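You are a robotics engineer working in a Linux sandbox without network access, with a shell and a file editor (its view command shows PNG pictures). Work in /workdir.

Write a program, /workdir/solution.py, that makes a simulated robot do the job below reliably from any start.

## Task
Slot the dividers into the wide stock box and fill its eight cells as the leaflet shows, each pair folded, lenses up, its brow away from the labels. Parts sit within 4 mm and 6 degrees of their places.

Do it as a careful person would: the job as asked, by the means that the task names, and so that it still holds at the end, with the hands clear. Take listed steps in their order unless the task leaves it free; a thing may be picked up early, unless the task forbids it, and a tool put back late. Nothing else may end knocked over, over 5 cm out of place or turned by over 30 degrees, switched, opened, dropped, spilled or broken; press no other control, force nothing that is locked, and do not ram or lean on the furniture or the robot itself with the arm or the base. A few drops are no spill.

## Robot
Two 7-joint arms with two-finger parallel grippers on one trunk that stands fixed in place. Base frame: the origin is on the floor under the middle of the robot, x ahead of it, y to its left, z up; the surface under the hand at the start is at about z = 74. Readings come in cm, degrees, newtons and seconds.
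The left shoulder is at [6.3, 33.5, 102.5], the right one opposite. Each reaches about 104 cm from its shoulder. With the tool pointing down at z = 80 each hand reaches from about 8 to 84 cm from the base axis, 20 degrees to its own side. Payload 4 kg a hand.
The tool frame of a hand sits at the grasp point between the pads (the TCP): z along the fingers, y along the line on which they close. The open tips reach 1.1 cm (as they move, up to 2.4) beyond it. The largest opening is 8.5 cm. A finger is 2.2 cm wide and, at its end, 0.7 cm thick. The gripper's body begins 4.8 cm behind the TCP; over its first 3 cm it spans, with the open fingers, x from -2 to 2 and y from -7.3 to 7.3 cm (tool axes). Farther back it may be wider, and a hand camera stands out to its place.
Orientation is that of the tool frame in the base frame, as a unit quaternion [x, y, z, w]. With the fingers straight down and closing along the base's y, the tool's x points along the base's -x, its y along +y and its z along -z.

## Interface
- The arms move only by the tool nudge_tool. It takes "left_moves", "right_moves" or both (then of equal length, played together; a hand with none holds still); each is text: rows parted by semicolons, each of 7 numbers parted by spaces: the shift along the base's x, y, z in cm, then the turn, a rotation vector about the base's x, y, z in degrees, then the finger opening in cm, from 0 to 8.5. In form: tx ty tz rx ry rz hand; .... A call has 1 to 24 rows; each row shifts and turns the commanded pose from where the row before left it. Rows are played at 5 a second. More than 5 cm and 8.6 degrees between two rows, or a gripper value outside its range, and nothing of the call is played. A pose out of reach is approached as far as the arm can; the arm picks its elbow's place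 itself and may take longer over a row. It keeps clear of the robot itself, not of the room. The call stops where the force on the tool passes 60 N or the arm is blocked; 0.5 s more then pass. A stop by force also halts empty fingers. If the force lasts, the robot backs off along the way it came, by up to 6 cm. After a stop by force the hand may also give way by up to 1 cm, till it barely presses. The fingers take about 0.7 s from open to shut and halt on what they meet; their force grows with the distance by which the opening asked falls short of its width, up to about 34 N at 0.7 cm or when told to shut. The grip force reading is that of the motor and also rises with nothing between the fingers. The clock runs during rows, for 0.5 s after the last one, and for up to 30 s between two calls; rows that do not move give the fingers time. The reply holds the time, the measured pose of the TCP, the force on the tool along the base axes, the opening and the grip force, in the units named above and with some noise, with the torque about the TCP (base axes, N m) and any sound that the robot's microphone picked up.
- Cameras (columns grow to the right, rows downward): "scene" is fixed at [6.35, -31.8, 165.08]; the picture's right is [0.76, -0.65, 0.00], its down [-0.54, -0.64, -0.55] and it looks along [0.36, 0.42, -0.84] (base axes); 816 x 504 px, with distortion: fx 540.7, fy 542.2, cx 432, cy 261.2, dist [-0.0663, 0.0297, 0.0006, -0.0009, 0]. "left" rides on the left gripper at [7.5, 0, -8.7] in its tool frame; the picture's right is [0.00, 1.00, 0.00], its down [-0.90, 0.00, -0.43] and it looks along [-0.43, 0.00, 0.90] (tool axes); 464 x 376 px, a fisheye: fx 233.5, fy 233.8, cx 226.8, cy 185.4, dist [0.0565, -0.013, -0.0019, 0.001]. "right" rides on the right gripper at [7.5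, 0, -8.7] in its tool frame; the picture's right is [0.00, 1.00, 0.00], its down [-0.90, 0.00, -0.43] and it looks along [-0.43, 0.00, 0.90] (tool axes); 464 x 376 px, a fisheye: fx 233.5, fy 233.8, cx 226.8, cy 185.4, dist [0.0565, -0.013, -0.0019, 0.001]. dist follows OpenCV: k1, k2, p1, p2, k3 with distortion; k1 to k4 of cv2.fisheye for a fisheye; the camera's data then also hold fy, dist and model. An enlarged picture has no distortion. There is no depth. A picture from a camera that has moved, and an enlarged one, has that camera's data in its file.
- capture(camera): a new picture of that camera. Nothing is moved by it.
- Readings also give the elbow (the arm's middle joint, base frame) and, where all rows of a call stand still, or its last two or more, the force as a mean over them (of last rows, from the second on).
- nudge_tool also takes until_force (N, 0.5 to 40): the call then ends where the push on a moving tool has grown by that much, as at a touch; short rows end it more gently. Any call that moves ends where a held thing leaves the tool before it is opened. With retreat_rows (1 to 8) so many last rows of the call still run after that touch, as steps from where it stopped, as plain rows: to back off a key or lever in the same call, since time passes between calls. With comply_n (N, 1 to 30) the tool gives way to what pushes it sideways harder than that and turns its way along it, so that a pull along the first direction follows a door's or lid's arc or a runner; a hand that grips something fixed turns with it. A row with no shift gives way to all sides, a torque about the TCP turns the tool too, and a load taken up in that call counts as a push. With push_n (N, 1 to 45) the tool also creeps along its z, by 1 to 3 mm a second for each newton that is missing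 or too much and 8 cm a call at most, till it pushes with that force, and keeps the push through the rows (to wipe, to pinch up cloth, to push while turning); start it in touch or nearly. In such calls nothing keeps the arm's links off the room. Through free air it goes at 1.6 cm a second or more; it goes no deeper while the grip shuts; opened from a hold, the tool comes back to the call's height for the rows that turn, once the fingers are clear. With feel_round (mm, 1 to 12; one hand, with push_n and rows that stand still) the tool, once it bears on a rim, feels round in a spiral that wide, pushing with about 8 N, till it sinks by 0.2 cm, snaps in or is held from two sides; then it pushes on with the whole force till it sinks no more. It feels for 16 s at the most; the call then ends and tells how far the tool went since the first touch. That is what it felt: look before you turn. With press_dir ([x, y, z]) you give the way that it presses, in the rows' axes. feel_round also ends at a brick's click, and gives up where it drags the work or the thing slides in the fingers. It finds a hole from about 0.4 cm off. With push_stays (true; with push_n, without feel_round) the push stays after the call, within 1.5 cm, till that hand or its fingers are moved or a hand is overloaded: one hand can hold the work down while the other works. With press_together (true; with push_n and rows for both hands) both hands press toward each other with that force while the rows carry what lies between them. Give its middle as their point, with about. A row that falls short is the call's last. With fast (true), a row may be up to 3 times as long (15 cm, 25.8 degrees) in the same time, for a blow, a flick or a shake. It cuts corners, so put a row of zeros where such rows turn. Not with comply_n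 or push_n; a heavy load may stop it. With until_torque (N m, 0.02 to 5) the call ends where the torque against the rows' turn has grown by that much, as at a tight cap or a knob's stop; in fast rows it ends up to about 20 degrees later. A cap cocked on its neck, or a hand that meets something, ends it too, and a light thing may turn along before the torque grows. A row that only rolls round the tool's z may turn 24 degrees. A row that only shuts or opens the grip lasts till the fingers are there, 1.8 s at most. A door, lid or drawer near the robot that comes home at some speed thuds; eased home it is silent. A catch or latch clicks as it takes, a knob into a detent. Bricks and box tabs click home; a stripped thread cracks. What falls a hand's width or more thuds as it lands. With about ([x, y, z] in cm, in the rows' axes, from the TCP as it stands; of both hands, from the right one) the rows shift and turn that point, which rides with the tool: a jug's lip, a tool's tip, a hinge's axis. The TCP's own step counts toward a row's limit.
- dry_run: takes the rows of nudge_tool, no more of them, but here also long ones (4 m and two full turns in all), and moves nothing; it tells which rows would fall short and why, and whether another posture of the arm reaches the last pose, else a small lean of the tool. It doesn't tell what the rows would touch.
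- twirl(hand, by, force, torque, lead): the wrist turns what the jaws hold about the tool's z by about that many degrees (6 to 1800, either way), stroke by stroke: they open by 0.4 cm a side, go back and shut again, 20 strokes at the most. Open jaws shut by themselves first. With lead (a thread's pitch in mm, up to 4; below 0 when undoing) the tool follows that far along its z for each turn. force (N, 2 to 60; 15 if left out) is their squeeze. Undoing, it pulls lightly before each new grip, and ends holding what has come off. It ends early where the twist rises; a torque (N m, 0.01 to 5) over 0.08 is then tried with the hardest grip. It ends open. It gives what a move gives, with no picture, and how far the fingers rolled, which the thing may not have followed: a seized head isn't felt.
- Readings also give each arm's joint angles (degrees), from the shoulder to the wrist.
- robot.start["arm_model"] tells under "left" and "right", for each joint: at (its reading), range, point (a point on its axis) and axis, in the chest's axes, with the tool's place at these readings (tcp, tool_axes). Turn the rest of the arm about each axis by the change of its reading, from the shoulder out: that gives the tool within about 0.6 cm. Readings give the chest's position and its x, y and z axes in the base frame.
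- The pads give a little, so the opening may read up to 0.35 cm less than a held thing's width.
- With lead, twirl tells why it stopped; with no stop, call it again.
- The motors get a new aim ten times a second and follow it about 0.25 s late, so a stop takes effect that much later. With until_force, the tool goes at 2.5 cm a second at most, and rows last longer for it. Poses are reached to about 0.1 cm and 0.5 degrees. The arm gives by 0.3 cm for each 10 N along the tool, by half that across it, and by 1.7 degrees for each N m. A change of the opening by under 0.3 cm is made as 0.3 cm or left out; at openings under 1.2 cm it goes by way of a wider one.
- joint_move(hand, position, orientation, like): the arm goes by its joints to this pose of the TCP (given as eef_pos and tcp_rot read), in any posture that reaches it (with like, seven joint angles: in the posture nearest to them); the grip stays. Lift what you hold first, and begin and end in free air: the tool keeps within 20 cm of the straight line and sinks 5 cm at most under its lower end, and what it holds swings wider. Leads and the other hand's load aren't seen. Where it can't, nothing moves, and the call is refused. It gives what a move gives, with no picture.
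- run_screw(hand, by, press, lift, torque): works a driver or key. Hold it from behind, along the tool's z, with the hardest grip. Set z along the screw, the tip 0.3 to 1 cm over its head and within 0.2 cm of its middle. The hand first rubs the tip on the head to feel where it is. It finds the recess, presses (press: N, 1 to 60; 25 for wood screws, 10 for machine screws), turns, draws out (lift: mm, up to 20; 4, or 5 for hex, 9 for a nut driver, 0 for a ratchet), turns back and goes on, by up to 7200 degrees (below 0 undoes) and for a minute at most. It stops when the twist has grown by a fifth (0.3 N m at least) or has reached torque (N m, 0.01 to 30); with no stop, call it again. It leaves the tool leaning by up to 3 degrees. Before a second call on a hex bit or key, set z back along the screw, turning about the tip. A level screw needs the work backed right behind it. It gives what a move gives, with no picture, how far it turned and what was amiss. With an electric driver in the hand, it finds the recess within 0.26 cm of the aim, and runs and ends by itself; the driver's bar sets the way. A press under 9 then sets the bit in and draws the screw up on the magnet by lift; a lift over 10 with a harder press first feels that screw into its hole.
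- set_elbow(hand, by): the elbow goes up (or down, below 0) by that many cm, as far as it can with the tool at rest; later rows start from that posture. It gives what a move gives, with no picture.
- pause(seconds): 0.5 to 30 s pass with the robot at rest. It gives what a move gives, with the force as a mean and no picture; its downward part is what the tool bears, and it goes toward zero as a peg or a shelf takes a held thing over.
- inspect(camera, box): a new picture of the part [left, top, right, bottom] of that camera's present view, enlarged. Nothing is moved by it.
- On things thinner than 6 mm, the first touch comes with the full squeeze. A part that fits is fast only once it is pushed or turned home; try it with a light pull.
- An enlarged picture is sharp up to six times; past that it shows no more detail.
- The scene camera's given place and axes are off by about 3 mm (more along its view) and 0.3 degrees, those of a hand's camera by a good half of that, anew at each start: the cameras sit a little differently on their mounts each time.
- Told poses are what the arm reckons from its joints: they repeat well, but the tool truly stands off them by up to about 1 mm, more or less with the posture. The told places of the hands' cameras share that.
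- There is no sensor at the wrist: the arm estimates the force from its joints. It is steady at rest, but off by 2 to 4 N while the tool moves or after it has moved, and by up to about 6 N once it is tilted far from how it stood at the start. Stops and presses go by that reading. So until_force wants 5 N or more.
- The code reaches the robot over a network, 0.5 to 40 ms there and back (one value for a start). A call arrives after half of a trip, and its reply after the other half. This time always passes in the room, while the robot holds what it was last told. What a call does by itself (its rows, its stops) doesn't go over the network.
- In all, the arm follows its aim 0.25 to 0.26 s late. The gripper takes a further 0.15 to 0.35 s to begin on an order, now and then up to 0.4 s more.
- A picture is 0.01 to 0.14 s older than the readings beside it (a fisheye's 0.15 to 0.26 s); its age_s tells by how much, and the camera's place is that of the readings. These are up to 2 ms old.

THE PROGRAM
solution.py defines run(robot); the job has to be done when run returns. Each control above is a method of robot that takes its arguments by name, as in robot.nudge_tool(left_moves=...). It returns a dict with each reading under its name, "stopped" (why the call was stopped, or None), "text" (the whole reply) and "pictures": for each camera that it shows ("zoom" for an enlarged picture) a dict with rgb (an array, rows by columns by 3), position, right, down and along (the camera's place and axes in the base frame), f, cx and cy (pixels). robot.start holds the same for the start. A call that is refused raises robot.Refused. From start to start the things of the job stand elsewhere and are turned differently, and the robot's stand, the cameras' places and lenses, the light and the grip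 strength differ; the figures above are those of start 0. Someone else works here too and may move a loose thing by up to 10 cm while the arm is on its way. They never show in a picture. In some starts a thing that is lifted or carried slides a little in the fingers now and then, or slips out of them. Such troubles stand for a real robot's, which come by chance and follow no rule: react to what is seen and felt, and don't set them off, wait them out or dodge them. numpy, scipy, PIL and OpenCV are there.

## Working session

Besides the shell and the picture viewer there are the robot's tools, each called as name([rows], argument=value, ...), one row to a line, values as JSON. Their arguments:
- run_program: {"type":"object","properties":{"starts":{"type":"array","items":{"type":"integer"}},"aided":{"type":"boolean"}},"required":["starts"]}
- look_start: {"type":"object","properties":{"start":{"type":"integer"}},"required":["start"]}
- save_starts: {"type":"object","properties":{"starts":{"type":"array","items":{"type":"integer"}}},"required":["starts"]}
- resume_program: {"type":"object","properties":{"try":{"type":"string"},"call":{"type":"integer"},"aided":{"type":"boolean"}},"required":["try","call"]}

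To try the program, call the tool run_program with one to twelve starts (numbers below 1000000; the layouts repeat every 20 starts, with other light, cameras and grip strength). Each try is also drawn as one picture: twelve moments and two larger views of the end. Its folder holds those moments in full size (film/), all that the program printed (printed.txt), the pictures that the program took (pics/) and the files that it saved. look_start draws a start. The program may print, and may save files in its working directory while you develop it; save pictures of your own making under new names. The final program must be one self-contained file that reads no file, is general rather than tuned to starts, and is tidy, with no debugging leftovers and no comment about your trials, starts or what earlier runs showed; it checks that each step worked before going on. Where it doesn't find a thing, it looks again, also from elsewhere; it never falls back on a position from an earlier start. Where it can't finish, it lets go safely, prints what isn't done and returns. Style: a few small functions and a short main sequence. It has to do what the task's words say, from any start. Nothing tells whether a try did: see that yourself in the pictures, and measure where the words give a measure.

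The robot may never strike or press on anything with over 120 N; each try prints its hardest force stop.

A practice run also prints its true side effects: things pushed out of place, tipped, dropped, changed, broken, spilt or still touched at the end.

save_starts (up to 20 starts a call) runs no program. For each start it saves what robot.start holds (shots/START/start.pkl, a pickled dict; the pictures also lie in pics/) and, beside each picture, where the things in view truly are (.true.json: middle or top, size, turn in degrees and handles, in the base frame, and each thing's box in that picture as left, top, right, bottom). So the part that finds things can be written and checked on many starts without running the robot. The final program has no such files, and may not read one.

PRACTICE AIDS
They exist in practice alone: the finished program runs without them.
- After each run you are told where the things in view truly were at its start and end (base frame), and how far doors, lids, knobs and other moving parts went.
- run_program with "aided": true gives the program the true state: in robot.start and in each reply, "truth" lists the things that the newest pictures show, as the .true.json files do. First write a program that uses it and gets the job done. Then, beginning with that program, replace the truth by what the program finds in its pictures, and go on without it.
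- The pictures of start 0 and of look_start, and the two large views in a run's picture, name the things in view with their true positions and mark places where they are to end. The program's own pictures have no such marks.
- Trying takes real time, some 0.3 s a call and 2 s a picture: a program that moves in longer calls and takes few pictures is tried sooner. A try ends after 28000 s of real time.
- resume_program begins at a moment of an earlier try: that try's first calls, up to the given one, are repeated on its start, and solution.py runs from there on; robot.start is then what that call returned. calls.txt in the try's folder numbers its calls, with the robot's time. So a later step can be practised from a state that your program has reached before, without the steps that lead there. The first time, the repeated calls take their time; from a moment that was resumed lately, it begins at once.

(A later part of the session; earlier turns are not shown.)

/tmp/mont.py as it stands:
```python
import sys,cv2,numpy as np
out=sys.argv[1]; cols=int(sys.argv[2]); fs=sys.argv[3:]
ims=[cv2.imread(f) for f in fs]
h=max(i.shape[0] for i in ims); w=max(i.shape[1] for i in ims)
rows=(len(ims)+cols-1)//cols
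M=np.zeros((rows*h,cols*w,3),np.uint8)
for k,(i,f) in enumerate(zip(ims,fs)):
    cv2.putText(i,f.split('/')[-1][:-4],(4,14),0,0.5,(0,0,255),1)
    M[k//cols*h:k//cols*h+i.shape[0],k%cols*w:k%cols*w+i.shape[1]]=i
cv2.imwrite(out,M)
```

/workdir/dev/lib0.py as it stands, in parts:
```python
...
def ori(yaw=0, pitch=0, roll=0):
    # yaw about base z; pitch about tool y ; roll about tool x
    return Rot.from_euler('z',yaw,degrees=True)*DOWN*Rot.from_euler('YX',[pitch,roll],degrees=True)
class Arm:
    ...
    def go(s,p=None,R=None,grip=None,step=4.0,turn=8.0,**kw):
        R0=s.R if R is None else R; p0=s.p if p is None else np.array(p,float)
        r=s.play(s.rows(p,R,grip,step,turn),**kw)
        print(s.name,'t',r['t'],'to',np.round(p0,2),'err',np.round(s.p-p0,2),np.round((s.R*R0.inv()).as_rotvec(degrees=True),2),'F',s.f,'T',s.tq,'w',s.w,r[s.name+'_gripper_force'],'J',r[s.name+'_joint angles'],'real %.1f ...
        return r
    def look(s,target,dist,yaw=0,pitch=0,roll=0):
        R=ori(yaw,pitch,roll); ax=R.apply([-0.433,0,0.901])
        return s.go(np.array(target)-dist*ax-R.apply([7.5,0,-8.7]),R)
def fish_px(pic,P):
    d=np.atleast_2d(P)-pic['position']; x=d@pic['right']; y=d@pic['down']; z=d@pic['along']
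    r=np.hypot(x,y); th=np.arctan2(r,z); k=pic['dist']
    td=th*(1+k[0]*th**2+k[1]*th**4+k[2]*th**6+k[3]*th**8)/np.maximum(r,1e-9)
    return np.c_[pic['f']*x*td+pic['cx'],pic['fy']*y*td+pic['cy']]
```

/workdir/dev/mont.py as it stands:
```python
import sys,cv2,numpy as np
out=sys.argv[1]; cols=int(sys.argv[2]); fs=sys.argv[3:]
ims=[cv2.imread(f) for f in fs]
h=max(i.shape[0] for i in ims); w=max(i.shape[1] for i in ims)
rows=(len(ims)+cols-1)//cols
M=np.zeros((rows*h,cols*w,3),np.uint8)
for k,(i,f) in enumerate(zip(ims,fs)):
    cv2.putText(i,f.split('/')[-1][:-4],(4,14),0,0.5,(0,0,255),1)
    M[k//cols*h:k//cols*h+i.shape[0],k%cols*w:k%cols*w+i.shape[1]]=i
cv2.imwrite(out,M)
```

```bash
cd /workdir; cut -c1-260 runs/004_start3/printed.txt | head -50; ls runs/004_start3/pics/*.png; python3 dev/mont.py /tmp/a.png 4 runs/004_start3/pics/*_zoom.png
```

```text
left t 2.1 to [ 42.  45. 105.] err [0.05 0.05 0.05] [-0.23 -0.11  0.  ] F [ 1.5 -1.5 -0.6] T [ 0.28  0.26 -0.03] w 8.52 0.1 J [-70.5, 28.2, -78.8, 92.6, 27.7, 82.3, 169.2] real 1.8
t: 2.1
left_eef_pos: [42.05, 45.05, 105.05]
left_tcp_rot: [0.0, 1.0, -0.002, 0.001]
left_ft_force: [1.5, -1.5, -0.6]
left_torque: [0.28, 0.26, -0.03]
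left_gripper_width: 8.52
left_gripper_force: 0.1
left_joint angles: [-70.5, 28.2, -78.8, 92.6, 27.7, 82.3, 169.2]
left_elbow: [11.42, 51.6, 139.9]
right_eef_pos: [41.01, -20.89, 109.19]
right_tcp_rot: [0.0, 1.0, 0.0, 0.0]
right_ft_force: [-0.4, -0.3, 0.2]
right_torque: [0.03, -0.03, 0.02]
right_gripper_width: 8.52
right_gripper_force: 0.1
right_joint angles: [-33.2, 20.8, -73.2, 87.9, 19.9, 86.1, 139.7]
right_elbow: [17.52, -41.69, 142.0]
left joints allow a turn about the tool's z of: [40.0, -360.0]
chest position: [0.0, 0.0, 102.48]
chest axes: [[1.0, 0.0001, 0.0], [-0.0001, 1.0, 0.0], [0.0, 0.0, 1.0]]
dict_keys([])
right t 4.3 to [22.2  -1.3  97.08] err [-0.04  0.04 -0.07] [ 0.01  0.05 -0.11] F [ 0.7 -0.4  1.4] T [0.2  0.21 0.09] w 8.52 0.1 J [25.3, 18.7, -62.9, 112.8, 36.0, 62.7, 74.9] real 2.0
right t 6.8 to [44.41 -1.3  90.92] err [-0.01  0.02  0.16] [ 0.   -0.23  0.34] F [ 0.  -1.1 -0.5] T [0.15 0.09 0.01] w 8.52 0.2 J [8.6, 44.9, -56.2, 86.7, 39.0, 69.4, 109.3] real 2.2
zoom 225.458228683752 186.1840456659633 0.882164478302002 5.87 times; it has an f, cx and cy of its own {'position': array([36.75, -1.27, 99.75]), 'right': array([-0.0062,  1.    ,  0.002 ]), 'down': array([0.9011, 0.0047, 0.4334]), 'along': array([ 0.4334,  0
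zoom 355.7883429908701 186.71764353014387 0.8198609352111816 4.43 times; it has an f, cx and cy of its own {'position': array([36.75, -1.27, 99.75]), 'right': array([-0.0062,  1.    ,  0.002 ]), 'down': array([0.9011, 0.0047, 0.4334]), 'along': array([ 0.4334,
zoom 95.90999952272611 185.4772772012848 0.9683606624603271 4.36 times; it has an f, cx and cy of its own {'position': array([36.75, -1.27, 99.75]), 'right': array([-0.0061,  1.    ,  0.0021]), 'down': array([0.9011, 0.0047, 0.4335]), 'along': array([ 0.4335, 
right t 8.3 to [39.11 -1.3  88.41] err [0.01 0.   0.01] [ 0.14  0.06 -0.09] F [0.2 0.2 0.4] T [0.11 0.14 0.2 ] w 8.52 0.0 J [30.4, 30.2, -37.9, 115.3, 62.9, 46.6, 69.4] real 1.3
zoom 225.32609677075254 187.06927237114417 0.7869725227355957 5.87 times; it has an f, cx and cy of its own {'position': array([28.48, -1.25, 93.04]), 'right': array([-0.0015,  1.    ,  0.0031]), 'down': array([ 0.6305, -0.0015,  0.7762]), 'along': array([ 0.7
zoom 356.49609543845236 186.9440818914727 0.8623261451721191 4.41 times; it has an f, cx and cy of its own {'position': array([28.48, -1.28, 93.04]), 'right': array([-0.0011,  1.    ,  0.0026]), 'down': array([ 0.6306, -0.0014,  0.7761]), 'along': array([ 0.77
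zoom 226.15113906818334 202.43890067808198 0.7023293972015381 5.84 times; it has an f, cx and cy of its own {'position': array([28.51, -1.3 , 93.02]), 'right': array([-4.0e-04,  1.0e+00,  2.7e-03]), 'down': array([ 0.6306, -0.0019,  0.7761]), 'along': array([ 
right t 11.9 to [ 27.51 -28.1   87.41] err [4.44 9.97 0.31] [ 0.03  0.19 -0.11] F [ 1.  -0.9  0.4] T [0.24 0.4  0.32] w 8.52 0.1 J [-2.2, 18.4, -62.0, 145.0, 77.2, 38.2, 54.9] real 3.4
zoom 120.82359913948724 155.60447569725187 1.2620570659637451 2.12 times; it has an f, cx and cy of its own {'position': array([ 21.35, -18.06,  92.32]), 'right': array([3.0e-04, 1.0e+00, 1.9e-03]), 'down': array([ 0.6305, -0.0017,  0.7762]), 'along': array([ 
zoom 90.14013584380172 76.64485570608291 0.9844646453857422 1.02 times; it has an f, cx and cy of its own {'position': array([ 21.36, -18.06,  92.32]), 'right': array([2.e-04, 1.e+00, 2.e-03]), 'down': array([ 0.6305, -0.0017,  0.7762]), 'along': array([ 0.776
Traceback (most recent call last):
  File "solution.py", line 57, in run
    zoom(Rr,[35.7,-28.1,77],80); zoom(Rr,[27.5,-28.1,77],80);zoom(Rr,[38,-43,77],120)
                                                             ~~~~^^^^^^^^^^^^^^^^^^^^
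  File "solution.py", line 47, in zoom
    r=robot.inspect(camera=h.name,box=[int(u-half),int(v-half*0.81),int(u+half),int(v+half*0.81)])
Refused: -94 is not a number from 0 to 464
runs/004_start3/pics/000_left.png
runs/004_start3/pics/000_right.png
runs/004_start3/pics/000_scene.png
runs/004_start3/pics/003_zoom.png
runs/004_start3/pics/006_right.png
runs/004_start3/pics/007_zoom.png
runs/004_start3/pics/008_right.png
runs/004_start3/pics/009_zoom.png
runs/004_start3/pics/010_right.png
runs/004_start3/pics/011_zoom.png
runs/004_start3/pics/013_right.png
runs/004_start3/pics/014_zoom.png
runs/004_start3/pics/015_right.png
runs/004_start3/pics/016_zoom.png
runs/004_start3/pics/017_right.png
runs/004_start3/pics/018_zoom.png
runs/004_start3/pics/021_right.png
runs/004_start3/pics/022_zoom.png
runs/004_start3/pics/023_right.png
runs/004_start3/pics/024_zoom.png
runs/004_start3/pics/025_right.png
```

View /tmp/a.png

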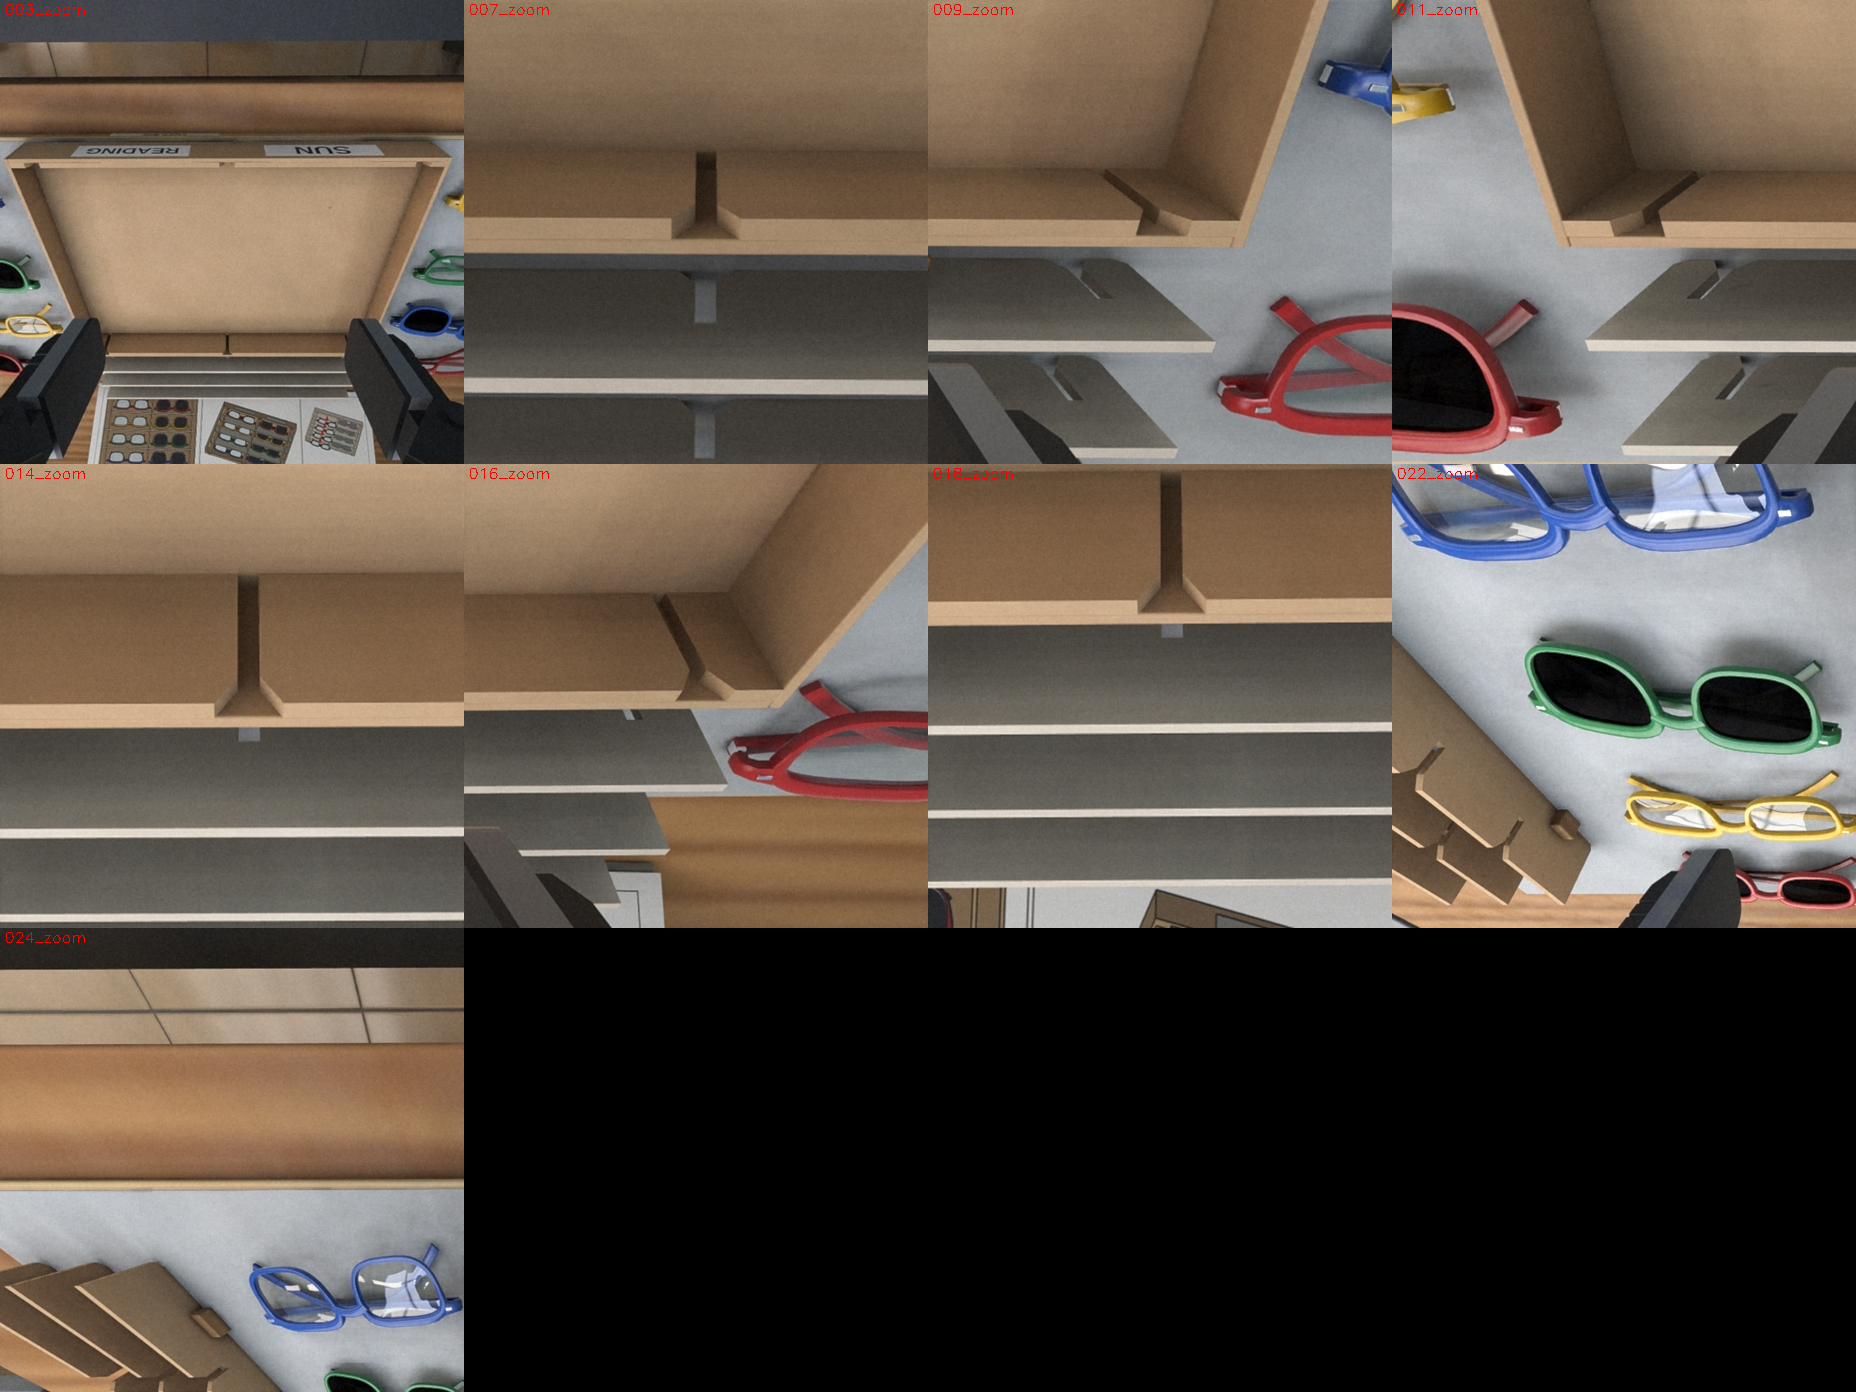

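```bash
cd /workdir; cat >> dev/lib0.py <<'E'
def zoom(h,P,half=39):
    pic=dict(h.robot.start['pictures'][h.name])
    pic['position']=h.p+h.R.apply([7.5,0,-8.7]); pic['right']=h.R.apply([0,1,0]); pic['down']=h.R.apply([-0.901,0,-0.433]); pic['along']=h.R.apply([-0.433,0,0.901])
    u,v=fish_px(pic,P)[0]
    b=[int(np.clip(u-half,0,463)),int(np.clip(v-half,0,375)),int(np.clip(u+half,1,464)),int(np.clip(v+half,1,376))]
    try:
        r=h.robot.inspect(camera=h.name,box=b)
        return r['pictures']['zoom']
    except h.robot.Refused as e: print('refused',e,b)
E
cat > dev/e1.py <<'E'
def run(robot):
    L=Arm(robot,'left'); Rr=Arm(robot,'right')
    r=L.go([42,48,105],ori(0))
    Rr.look([35.5,-1.3,77],30,0,25.6)
    zoom(Rr,[35.5,-1.3,77],140)
    for x in (23.4,47.6):
        for y in (-17,-1.3,14.5): zoom(Rr,[x,y,79],39)
    Rr.look([35.7,-28.1,77],24,0,25.6)
    zoom(Rr,[35.7,-28.1,77],75); zoom(Rr,[35.7,-28.1,77],39);
    Rr.look([44.1,-28.1,77],24,0,25.6)
    zoom(Rr,[44.1,-28.1,77],75); zoom(Rr,[44.1,-28.1,77],39);
    Rr.look([38,-43.2,77],26,0,25.6)
    zoom(Rr,[38,-43.2,77],120)
    Rr.look([38,-39.7,77],26,-90,-10)
    zoom(Rr,[38,-39.7,77],125); zoom(Rr,[38,-39.7,77],39); zoom(Rr,[29,-39.7,77],39); zoom(Rr,[35.7,-28.1,77],50);zoom(Rr,[44.1,-28.1,77],50)
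    Rr.go(Rr.p+[0,0,8])
    Rr.look([40,-20,90],28,0,0)
    Rr.look([64,-12,82],26,0,-20)
    zoom(Rr,[64,-12,82],70);zoom(Rr,[64,-15,82],39);zoom(Rr,[64,-9,82],39)
    Rr.look([50,-1.3,77],27,0,-8)
    zoom(Rr,[50,-1.3,77],150)
    Rr.look([52.3,-28.1,76.5],24,0,-25)
    zoom(Rr,[52.3,-28.1,76.5],75);zoom(Rr,[44.1,-28.1,76.5],80)
E
cat dev/lib0.py dev/e1.py > solution.py
```

```text
(no output)
```

run_program(starts=[3])

```text
start 3: the program ran to its end; ended at 24 s after 34 calls; force stops 0; side effects: none; picture: runs/005_start3/film.png
truly, at the start (base frame, cm): brown divider middle [38.0, -39.7, 77.0], turned 0.0 degrees; white divider middle [50.1, -1.3, 77.0], turned -90.0 degrees; brown divider middle [38.0, -43.2, 77.0], turned 0.0 degrees; white divider middle [53.2, -1.3, 77.0], turned -90.0 degrees; brown divider middle [38.0, -46.7, 77.0], turned 0.0 degrees; white divider middle [56.3, -1.3, 77.0], turned -90.0 degrees; red sunglasses middle [52.3, -28.1, 76.2], turned -94.0 degrees; yellow sunglasses middle [27.4, 25.5, 76.2], turned -94.0 degrees; green sunglasses middle [35.7, -28.1, 76.2], turned -96.0 degrees; blue sunglasses middle [44.0, 25.5, 76.2], turned -96.0 degrees; red reading glasses middle [52.4, 25.5, 76.2], turned -85.0 degrees; yellow reading glasses middle [44.1, -28.1, 76.2], turned -88.0 degrees; green reading glasses middle [35.8, 25.5, 76.2], turned -88.0 degrees; blue reading glasses middle [27.5, -28.1, 76.2], turned -85.0 degrees; right temple arm middle [44.6, -27.5, 75.7], turned to 87.6 degrees (shut 88.0, open 0.0); right temple arm middle [36.3, 26.1, 75.7], turned to 87.6 degrees (shut 88.0, open 0.0)
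truly, at the end (base frame, cm): brown divider middle [38.0, -39.7, 77.0], turned 0.0 degrees; white divider middle [50.1, -1.3, 77.0], turned -90.0 degrees; brown divider middle [38.0, -43.2, 77.0], turned 0.0 degrees; white divider middle [53.2, -1.3, 77.0], turned -90.0 degrees; brown divider middle [38.0, -46.7, 77.0], turned 0.0 degrees; white divider middle [56.3, -1.3, 77.0], turned -90.0 degrees; red sunglasses middle [52.3, -28.1, 76.2], turned -94.0 degrees; yellow sunglasses middle [27.4, 25.5, 76.2], turned -94.0 degrees; green sunglasses middle [35.7, -28.1, 76.2], turned -96.0 degrees; blue sunglasses middle [44.0, 25.5, 76.2], turned -96.0 degrees; red reading glasses middle [52.4, 25.5, 76.2], turned -85.0 degrees; yellow reading glasses middle [44.1, -28.1, 76.2], turned -88.0 degrees; green reading glasses middle [35.8, 25.5, 76.2], turned -88.0 degrees; blue reading glasses middle [27.5, -28.1, 76.2], turned -85.0 degrees; right temple arm middle [44.6, -27.5, 75.7], turned to 87.6 degrees (shut 88.0, open 0.0); left temple arm middle [44.6, -28.5, 75.1], turned to 85.0 degrees (shut 85.0, open 0.0)
truly, parts that move: right temple arm turns from 88 (shut) to 0 (open) degrees: 87.6 at the start, 87.6 to 87.6 on the way, 87.6 at the end; right temple arm turns from 88 (shut) to 0 (open) degrees: 87.6 at the start, 87.6 to 87.6 on the way, 87.6 at the end; right temple arm turns from 88 (shut) to 0 (open) degrees: 87.6 at the start, 87.6 to 87.6 on the way, 87.6 at the end; left temple arm turns from 85 (shut) to 0 (open) degrees: 85 at the start, 85 to 85 on the way, 85 at the end; left temple arm turns from 85 (shut) to 0 (open) degrees: 85 at the start, 85 to 85 on the way, 85 at the end; left temple arm turns from 85 (shut) to 0 (open) degrees: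 85 at the start, 85 to 85 on the way, 85 at the end
STOP stopped in row 8 (left hand): the arm was blocked (upper arm on something outside); the commanded pose is now the measured one
left t 3.2 to [ 42.  48. 105.] err [ 0.26 -1.19  1.27] [ 1.49 -0.8  -1.03] F [ 0.4 -0.3 -0.5] T [0.2  0.06 0.03] w 8.52 0.1 J [-72.0, 28.8, -80.8, 90.7, 30.2, 84.4, 170.7] real 3.4
right t 5.0 to [38.47 -1.3  95.9 ] err [-0.02  0.04 -0.06] [0.14 0.05 0.09] F [ 0.7 -0.2  0.1] T [ 0.05  0.2  -0.06] w 8.52 0.0 J [8.2, 51.3, -58.3, 71.1, 19.8, 91.3, 118.8] real 1.9
right t 7.3 to [ 38.68 -28.1   89.9 ] err [ 0.01 -0.05  0.03] [ 0.11  0.05 -0.03] F [-0.4  1.1  0.9] T [-0.09 -0.03  0.24] w 8.52 0.1 J [-28.8, 47.1, -59.7, 96.8, 27.1, 82.5, 140.7] real 2.1
right t 8.4 to [ 47.08 -28.1   89.9 ] err [-0.02  0.06 -0.05] [0.   0.17 0.  ] F [-1.2  0.  -0.1] T [ 0.05 -0.12 -0.02] w 8.52 0.2 J [-22.1, 54.2, -56.0, 78.4, 30.0, 92.0, 145.2] real 1.3
right t 10.8 to [ 40.97 -43.2   91.9 ] err [0.07 0.11 0.06] [-0.22 -0.53  0.05] F [ 0.6 -0.8  1. ] T [0.18 0.13 0.01] w 8.52 0.1 J [-44.3, 47.7, -59.1, 89.3, 33.6, 91.6, 158.3] real 2.3
right t 13.7 to [ 38.   -33.44  90.85] err [ 0.08 -0.08  0.06] [ 0.1  -0.15  0.09] F [ 1.2 -0.4  1.5] T [0.19 0.3  0.04] w 8.52 0.0 J [-21.5, 17.4, -36.7, 119.9, 25.8, 51.3, 58.8] real 2.3
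right t 15.5 to [ 38.08 -33.52  98.91] err [-0.06 -0.05 -0.05] [ 0.33  0.15 -0.09] F [-0.1  0.1 -0.2] T [0.14 0.16 0.15] w 8.52 0.1 J [-26.3, 9.2, -39.0, 111.0, 16.8, 64.9, 70.0] real 1.6
right t 18.4 to [ 35.38 -20.   106.53] err [ 0.   -0.02 -0.02] [ 0.11 -0.34 -0.11] F [ 0.  -0.6  0.4] T [0.21 0.11 0.02] w 8.52 0.0 J [-25.3, 4.9, -52.5, 99.9, 4.0, 76.8, 152.0] real 2.4
right t 20.4 to [ 55.43 -12.    94.55] err [-0.02  0.06  0.03] [-0.25  0.55  0.07] F [0.2 0.3 0.9] T [0.   0.17 0.19] w 8.52 0.0 J [1.5, 31.1, -40.5, 96.2, 42.0, 49.9, 120.0] real 3.2
right t 22.0 to [43.67 -1.3  91.89] err [-0.02 -0.02 -0.01] [-0.11 -0.38 -0.12] F [1.2 0.2 0.9] T [0.01 0.38 0.11] w 8.52 0.1 J [16.4, 34.7, -42.8, 94.4, 35.3, 58.5, 108.3] real 1.9
right t 24.1 to [ 44.22 -28.1   86.99] err [-0.04  0.   -0.02] [0.4  0.04 0.32] F [ 0.4 -0.7  1.6] T [0.25 0.37 0.26] w 8.52 0.1 J [-3.3, 16.5, -16.3, 136.9, 74.6, 9.2, 96.3] real 2.1
```

```bash
cd /workdir; python3 dev/mont.py /tmp/a.png 4 $(ls runs/005_start3/pics/*_zoom.png | head -12); python3 dev/mont.py /tmp/b.png 4 $(ls runs/005_start3/pics/*_zoom.png | tail -11)
```

```text
(no output)
```

View /tmp/a.png

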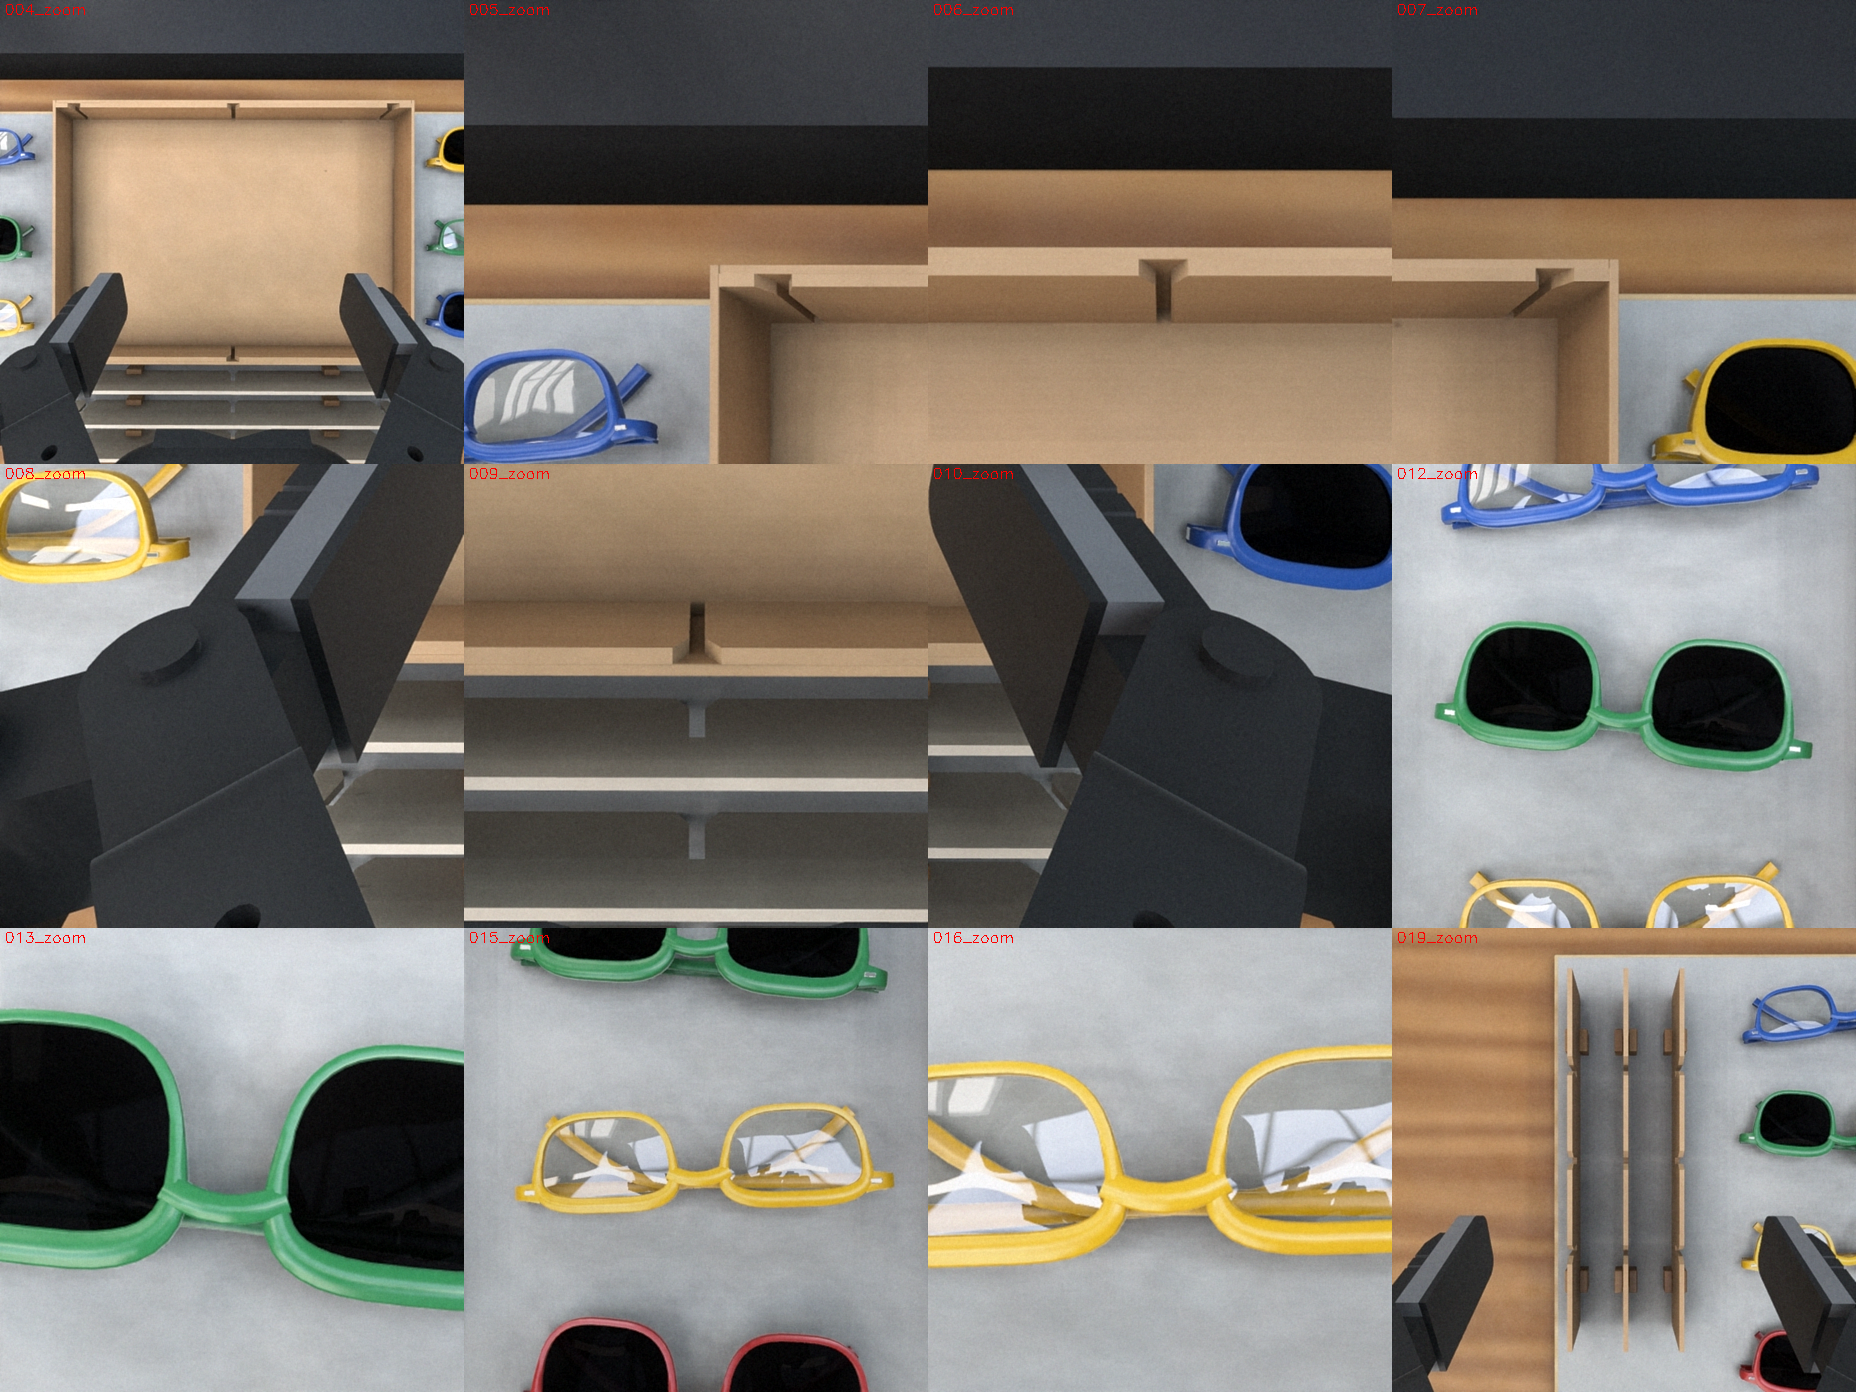

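View /tmp/b.png

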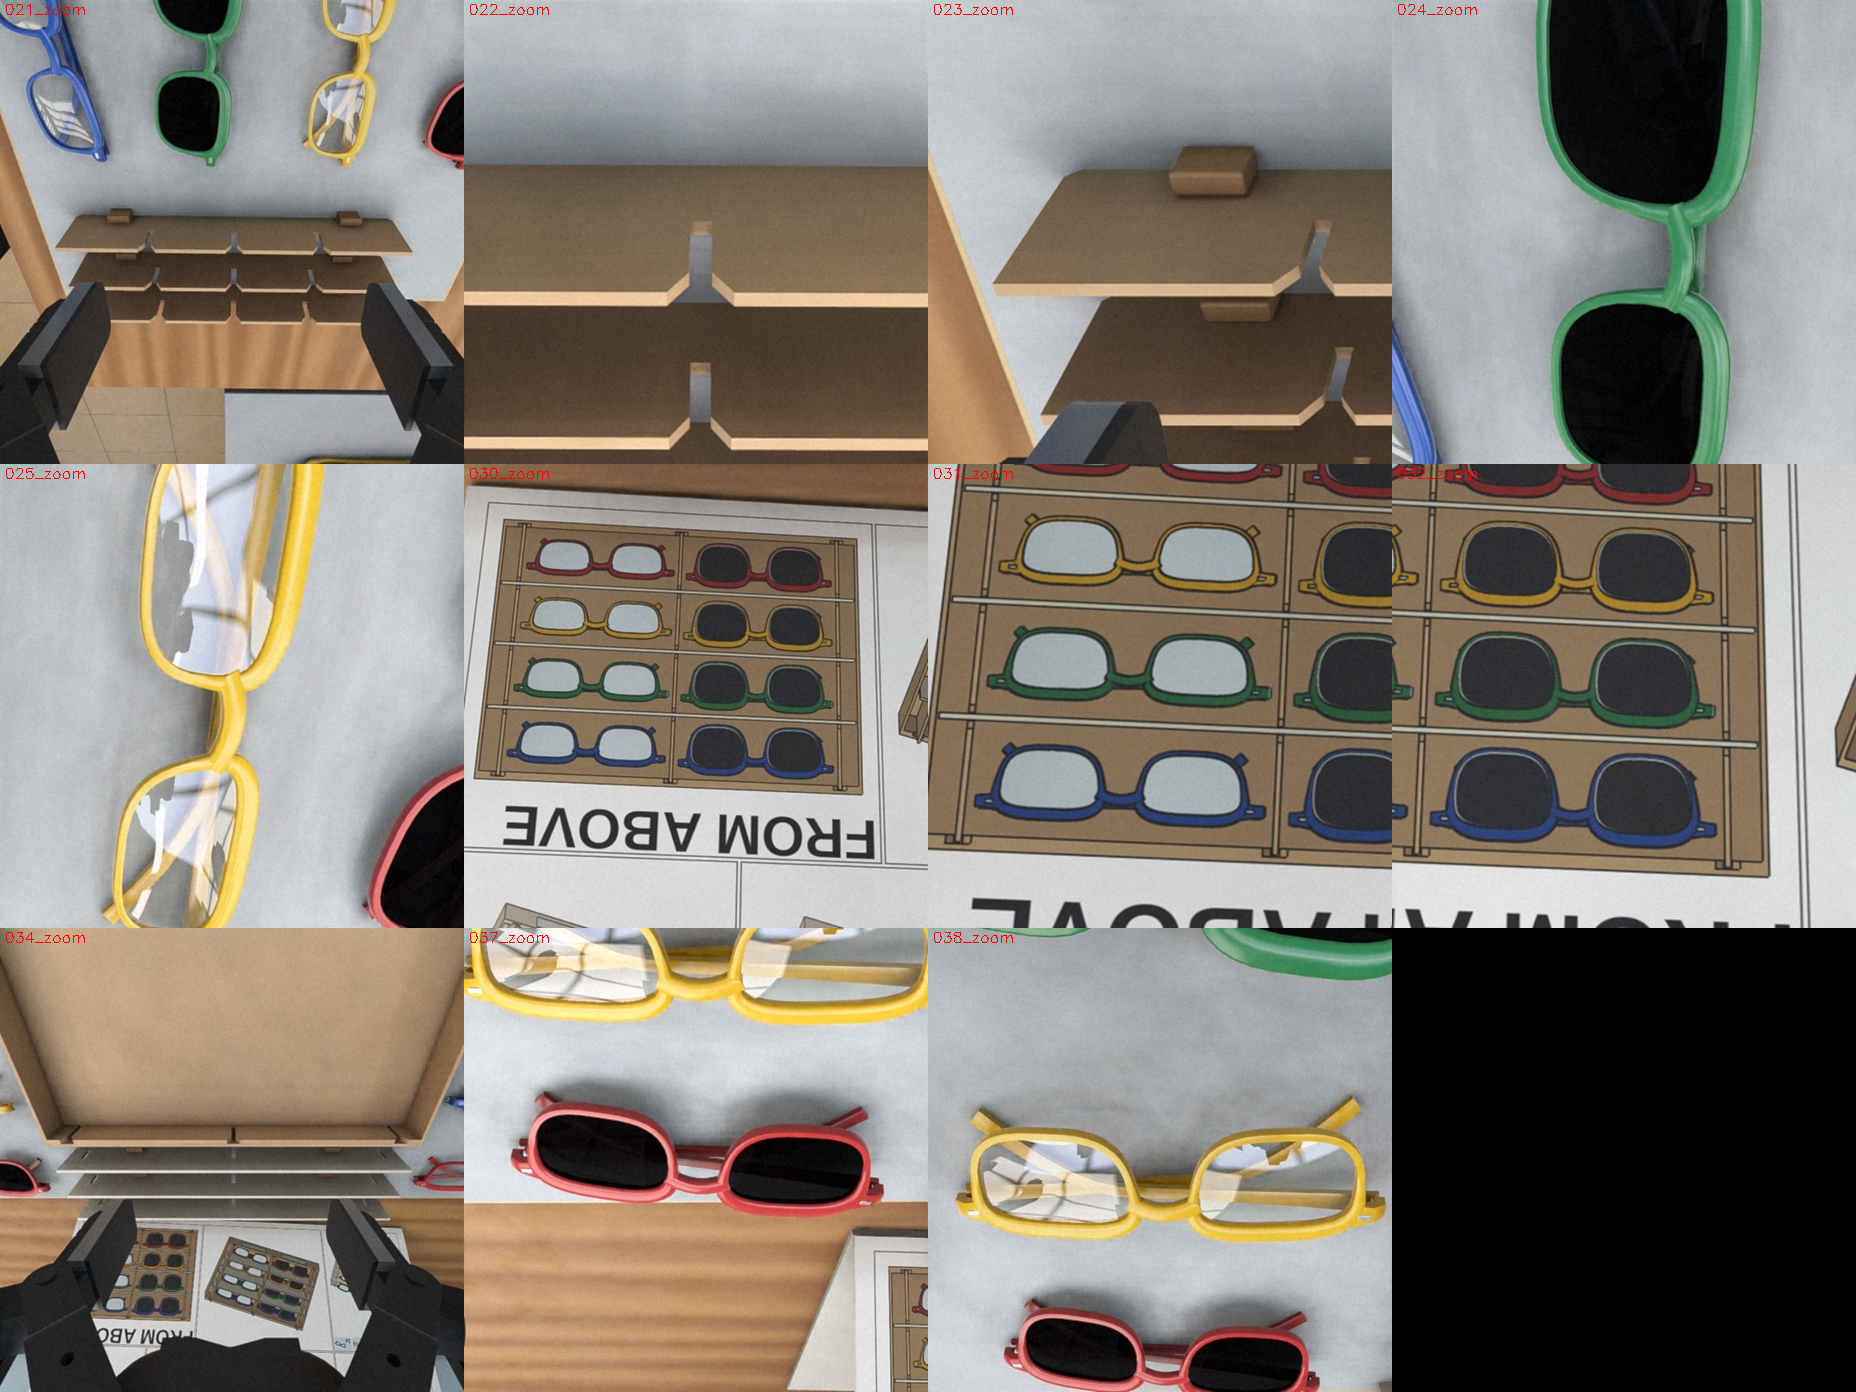

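```bash
cd /workdir; cat > dev/geo.py <<'E'
import numpy as np, cv2, json
def load(path):
    path=path[:-4] if path.endswith('.png') else path
    d=json.load(open(path+'.json'))
    for k in ('position','right','down','along','dist'):
        if k in d: d[k]=np.array(d[k],float)
    d['rgb']=cv2.imread(path+'.png')[:,:,::-1].copy()
    return d
def project(pic,P):
    P=np.asarray(P,float); d=P-pic['position']; x=d@pic['right']; y=d@pic['down']; z=d@pic['along']
    m=pic.get('model'); k=pic.get('dist')
    if m=='fisheye':
        r=np.hypot(x,y); th=np.arctan2(r,z)
        td=th*(1+k[0]*th**2+k[1]*th**4+k[2]*th**6+k[3]*th**8)/np.maximum(r,1e-9); a,b=x*td,y*td
    else:
        a,b=x/z,y/z
        if k is not None:
            r2=a*a+b*b; g=1+k[0]*r2+k[1]*r2**2+k[4]*r2**3
            a,b=a*g+2*k[2]*a*b+k[3]*(r2+2*a*a), b*g+k[2]*(r2+2*b*b)+2*k[3]*a*b
    return np.stack([pic['f']*a+pic['cx'],pic.get('fy',pic['f'])*b+pic['cy']],-1)
def ray(pic,uv):
    uv=np.asarray(uv,float).reshape(-1,2); m=pic.get('model'); k=pic.get('dist')
    K=np.array([[pic['f'],0,pic['cx']],[0,pic.get('fy',pic['f']),pic['cy']],[0,0,1]])
    if m=='fisheye': n=cv2.fisheye.undistortPoints(uv[:,None],K,k)[:,0]
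    else: n=cv2.undistortPoints(uv[:,None],K,k)[:,0]
    return n[:,:1]*pic['right']+n[:,1:]*pic['down']+pic['along']
def hit(pic,uv,val,axis=2):
    r=ray(pic,uv); return pic['position']+r*((val-pic['position'][axis])/r[:,axis])[:,None]
def ortho(pic,o,u,v,nu,nv):
    g=np.array(o)+np.arange(nu)[None,:,None]*np.array(u)+np.arange(nv)[:,None,None]*np.array(v)
    q=project(pic,g).astype(np.float32)
    return cv2.remap(pic['rgb'],q[...,0],q[...,1],cv2.INTER_CUBIC)
def grid_view(pic,c,u,v,w,h,s=100):
    """plane through c, axes u (right), v (down); ticks each cm"""
    u=np.array(u,float);v=np.array(v,float);c=np.array(c,float)
    o=c-u*w/2-v*h/2
    im=ortho(pic,o,u/s,v/s,int(w*s),int(h*s))[:,:,::-1].copy()
    ov=im.copy()
    for i in range(-int(w/2),int(w/2)+1):
        x=int((i+w/2)*s); cv2.line(ov,(x,0),(x,im.shape[0]),(255,0,255),1); cv2.putText(im,str(i),(x+2,12),0,0.4,(255,0,255),1);cv2.putText(ov,str(i),(x+2,12),0,0.4,(255,0,255),1)
    for i in range(-int(h/2),int(h/2)+1):
        y=int((i+h/2)*s); cv2.line(ov,(0,y),(im.shape[1],y),(255,0,255),1); cv2.putText(im,str(i),(2,y-2),0,0.4,(255,0,255),1);cv2.putText(ov,str(i),(2,y-2),0,0.4,(255,0,255),1)
    return cv2.addWeighted(im,0.6,ov,0.4,0)
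def tri(obs):
    A=np.zeros((3,3));b=np.zeros(3)
    for pic,uv in obs:
        r=ray(pic,uv)[0]; r/=np.linalg.norm(r); M=np.eye(3)-np.outer(r,r); A+=M;b+=M@pic['position']
    P=np.linalg.solve(A,b)
    return P,[np.round(project(p,P)-uv,1) for p,uv in obs]
E
cat > /tmp/t.py <<'E'
import sys; sys.path.insert(0,'dev')
from geo import *
np.set_printoptions(precision=3,suppress=True)
A=lambda n:load(f'runs/004_start3/pics/{n:03d}_zoom'); B=lambda n:load(f'runs/005_start3/pics/{n:03d}_zoom')
# far mid groove inner top corners
print(tri([(A(7),(672-464,218)),(A(14),(215,703-464)),(B(9),(673-464,647-464))]))
print(tri([(A(7),(738-464,218)),(A(14),(282,703-464)),(B(9),(720-464,647-464))]))
print(tri([(A(7),(672-464,238)),(A(14),(215,717-464)),(B(9),(673-464,663-464))]))
print('groove floor',tri([(A(7),(696-464,152)),(A(14),(238,574-464)),(B(9),(690-464,602-464))]))
print('groove floor',tri([(A(7),(716-464,152)),(A(14),(259,574-464)),(B(9),(705-464,602-464))]))
print('white top',tri([(A(7),(705-464,379)),(A(14),(249,828-464)),(B(9),(697-464,778-464))]))
ims=[grid_view(B(5),[23.4,-17,79],[0,1,0],[1,0,0],6,4),grid_view(B(6),[23.4,-1.3,79],[0,1,0],[1,0,0],6,4),grid_view(B(7),[23.4,14.4,79],[0,1,0],[1,0,0],6,4)]
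ims2=[grid_view(A(11),[47.4,-17,79],[0,1,0],[1,0,0],6,4),grid_view(B(9),[47.4,-1.3,79],[0,1,0],[1,0,0],6,4),grid_view(A(9),[47.4,14.4,79],[0,1,0],[1,0,0],6,4)]
ims3=[grid_view(A(11),[49.95,-15.7,77],[0,1,0],[0,0,-1],6,5),grid_view(A(7),[49.95,-1.3,77],[0,1,0],[0,0,-1],6,5),grid_view(A(9),[49.95,13.1,77],[0,1,0],[0,0,-1],6,5)]
ims4=[grid_view(B(23),[29,-39.55,77],[1,0,0],[0,0,-1],7,5),grid_view(B(22),[38,-39.55,77],[1,0,0],[0,0,-1],5,5),grid_view(A(14),[47.1,-1.3,77],[0,1,0],[0,0,-1],6,5)]
cv2.imwrite('/tmp/a.png',np.vstack([np.hstack(ims),np.hstack(ims2),np.hstack(ims3),np.hstack(ims4)]))
E
python3 /tmp/t.py
```

```text
(array([46.84 , -1.726, 78.42 ]), [array([1.9, 4. ]), array([-4.6, -0.4]), array([ 1.9, -2.8])])
(array([46.833, -0.584, 78.428]), [array([2.3, 4.2]), array([-4.8, -0.4]), array([ 1.7, -3. ])])
(array([47.226, -1.728, 78.422]), [array([1.8, 4.2]), array([-4.3, -0.5]), array([ 1.8, -2.9])])
groove floor (array([46.877, -1.328, 75.336]), [array([1.7, 3.4]), array([-4.2, -0.3]), array([ 1.7, -2.4])])
groove floor (array([46.875, -0.935, 75.339]), [array([2.1, 3.4]), array([-4. , -0.3]), array([ 1.2, -2.4])])
white top (array([49.67 , -1.138, 79.102]), [array([2.1, 4.6]), array([-4.5, -0.7]), array([ 1.9, -3.4])])
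```

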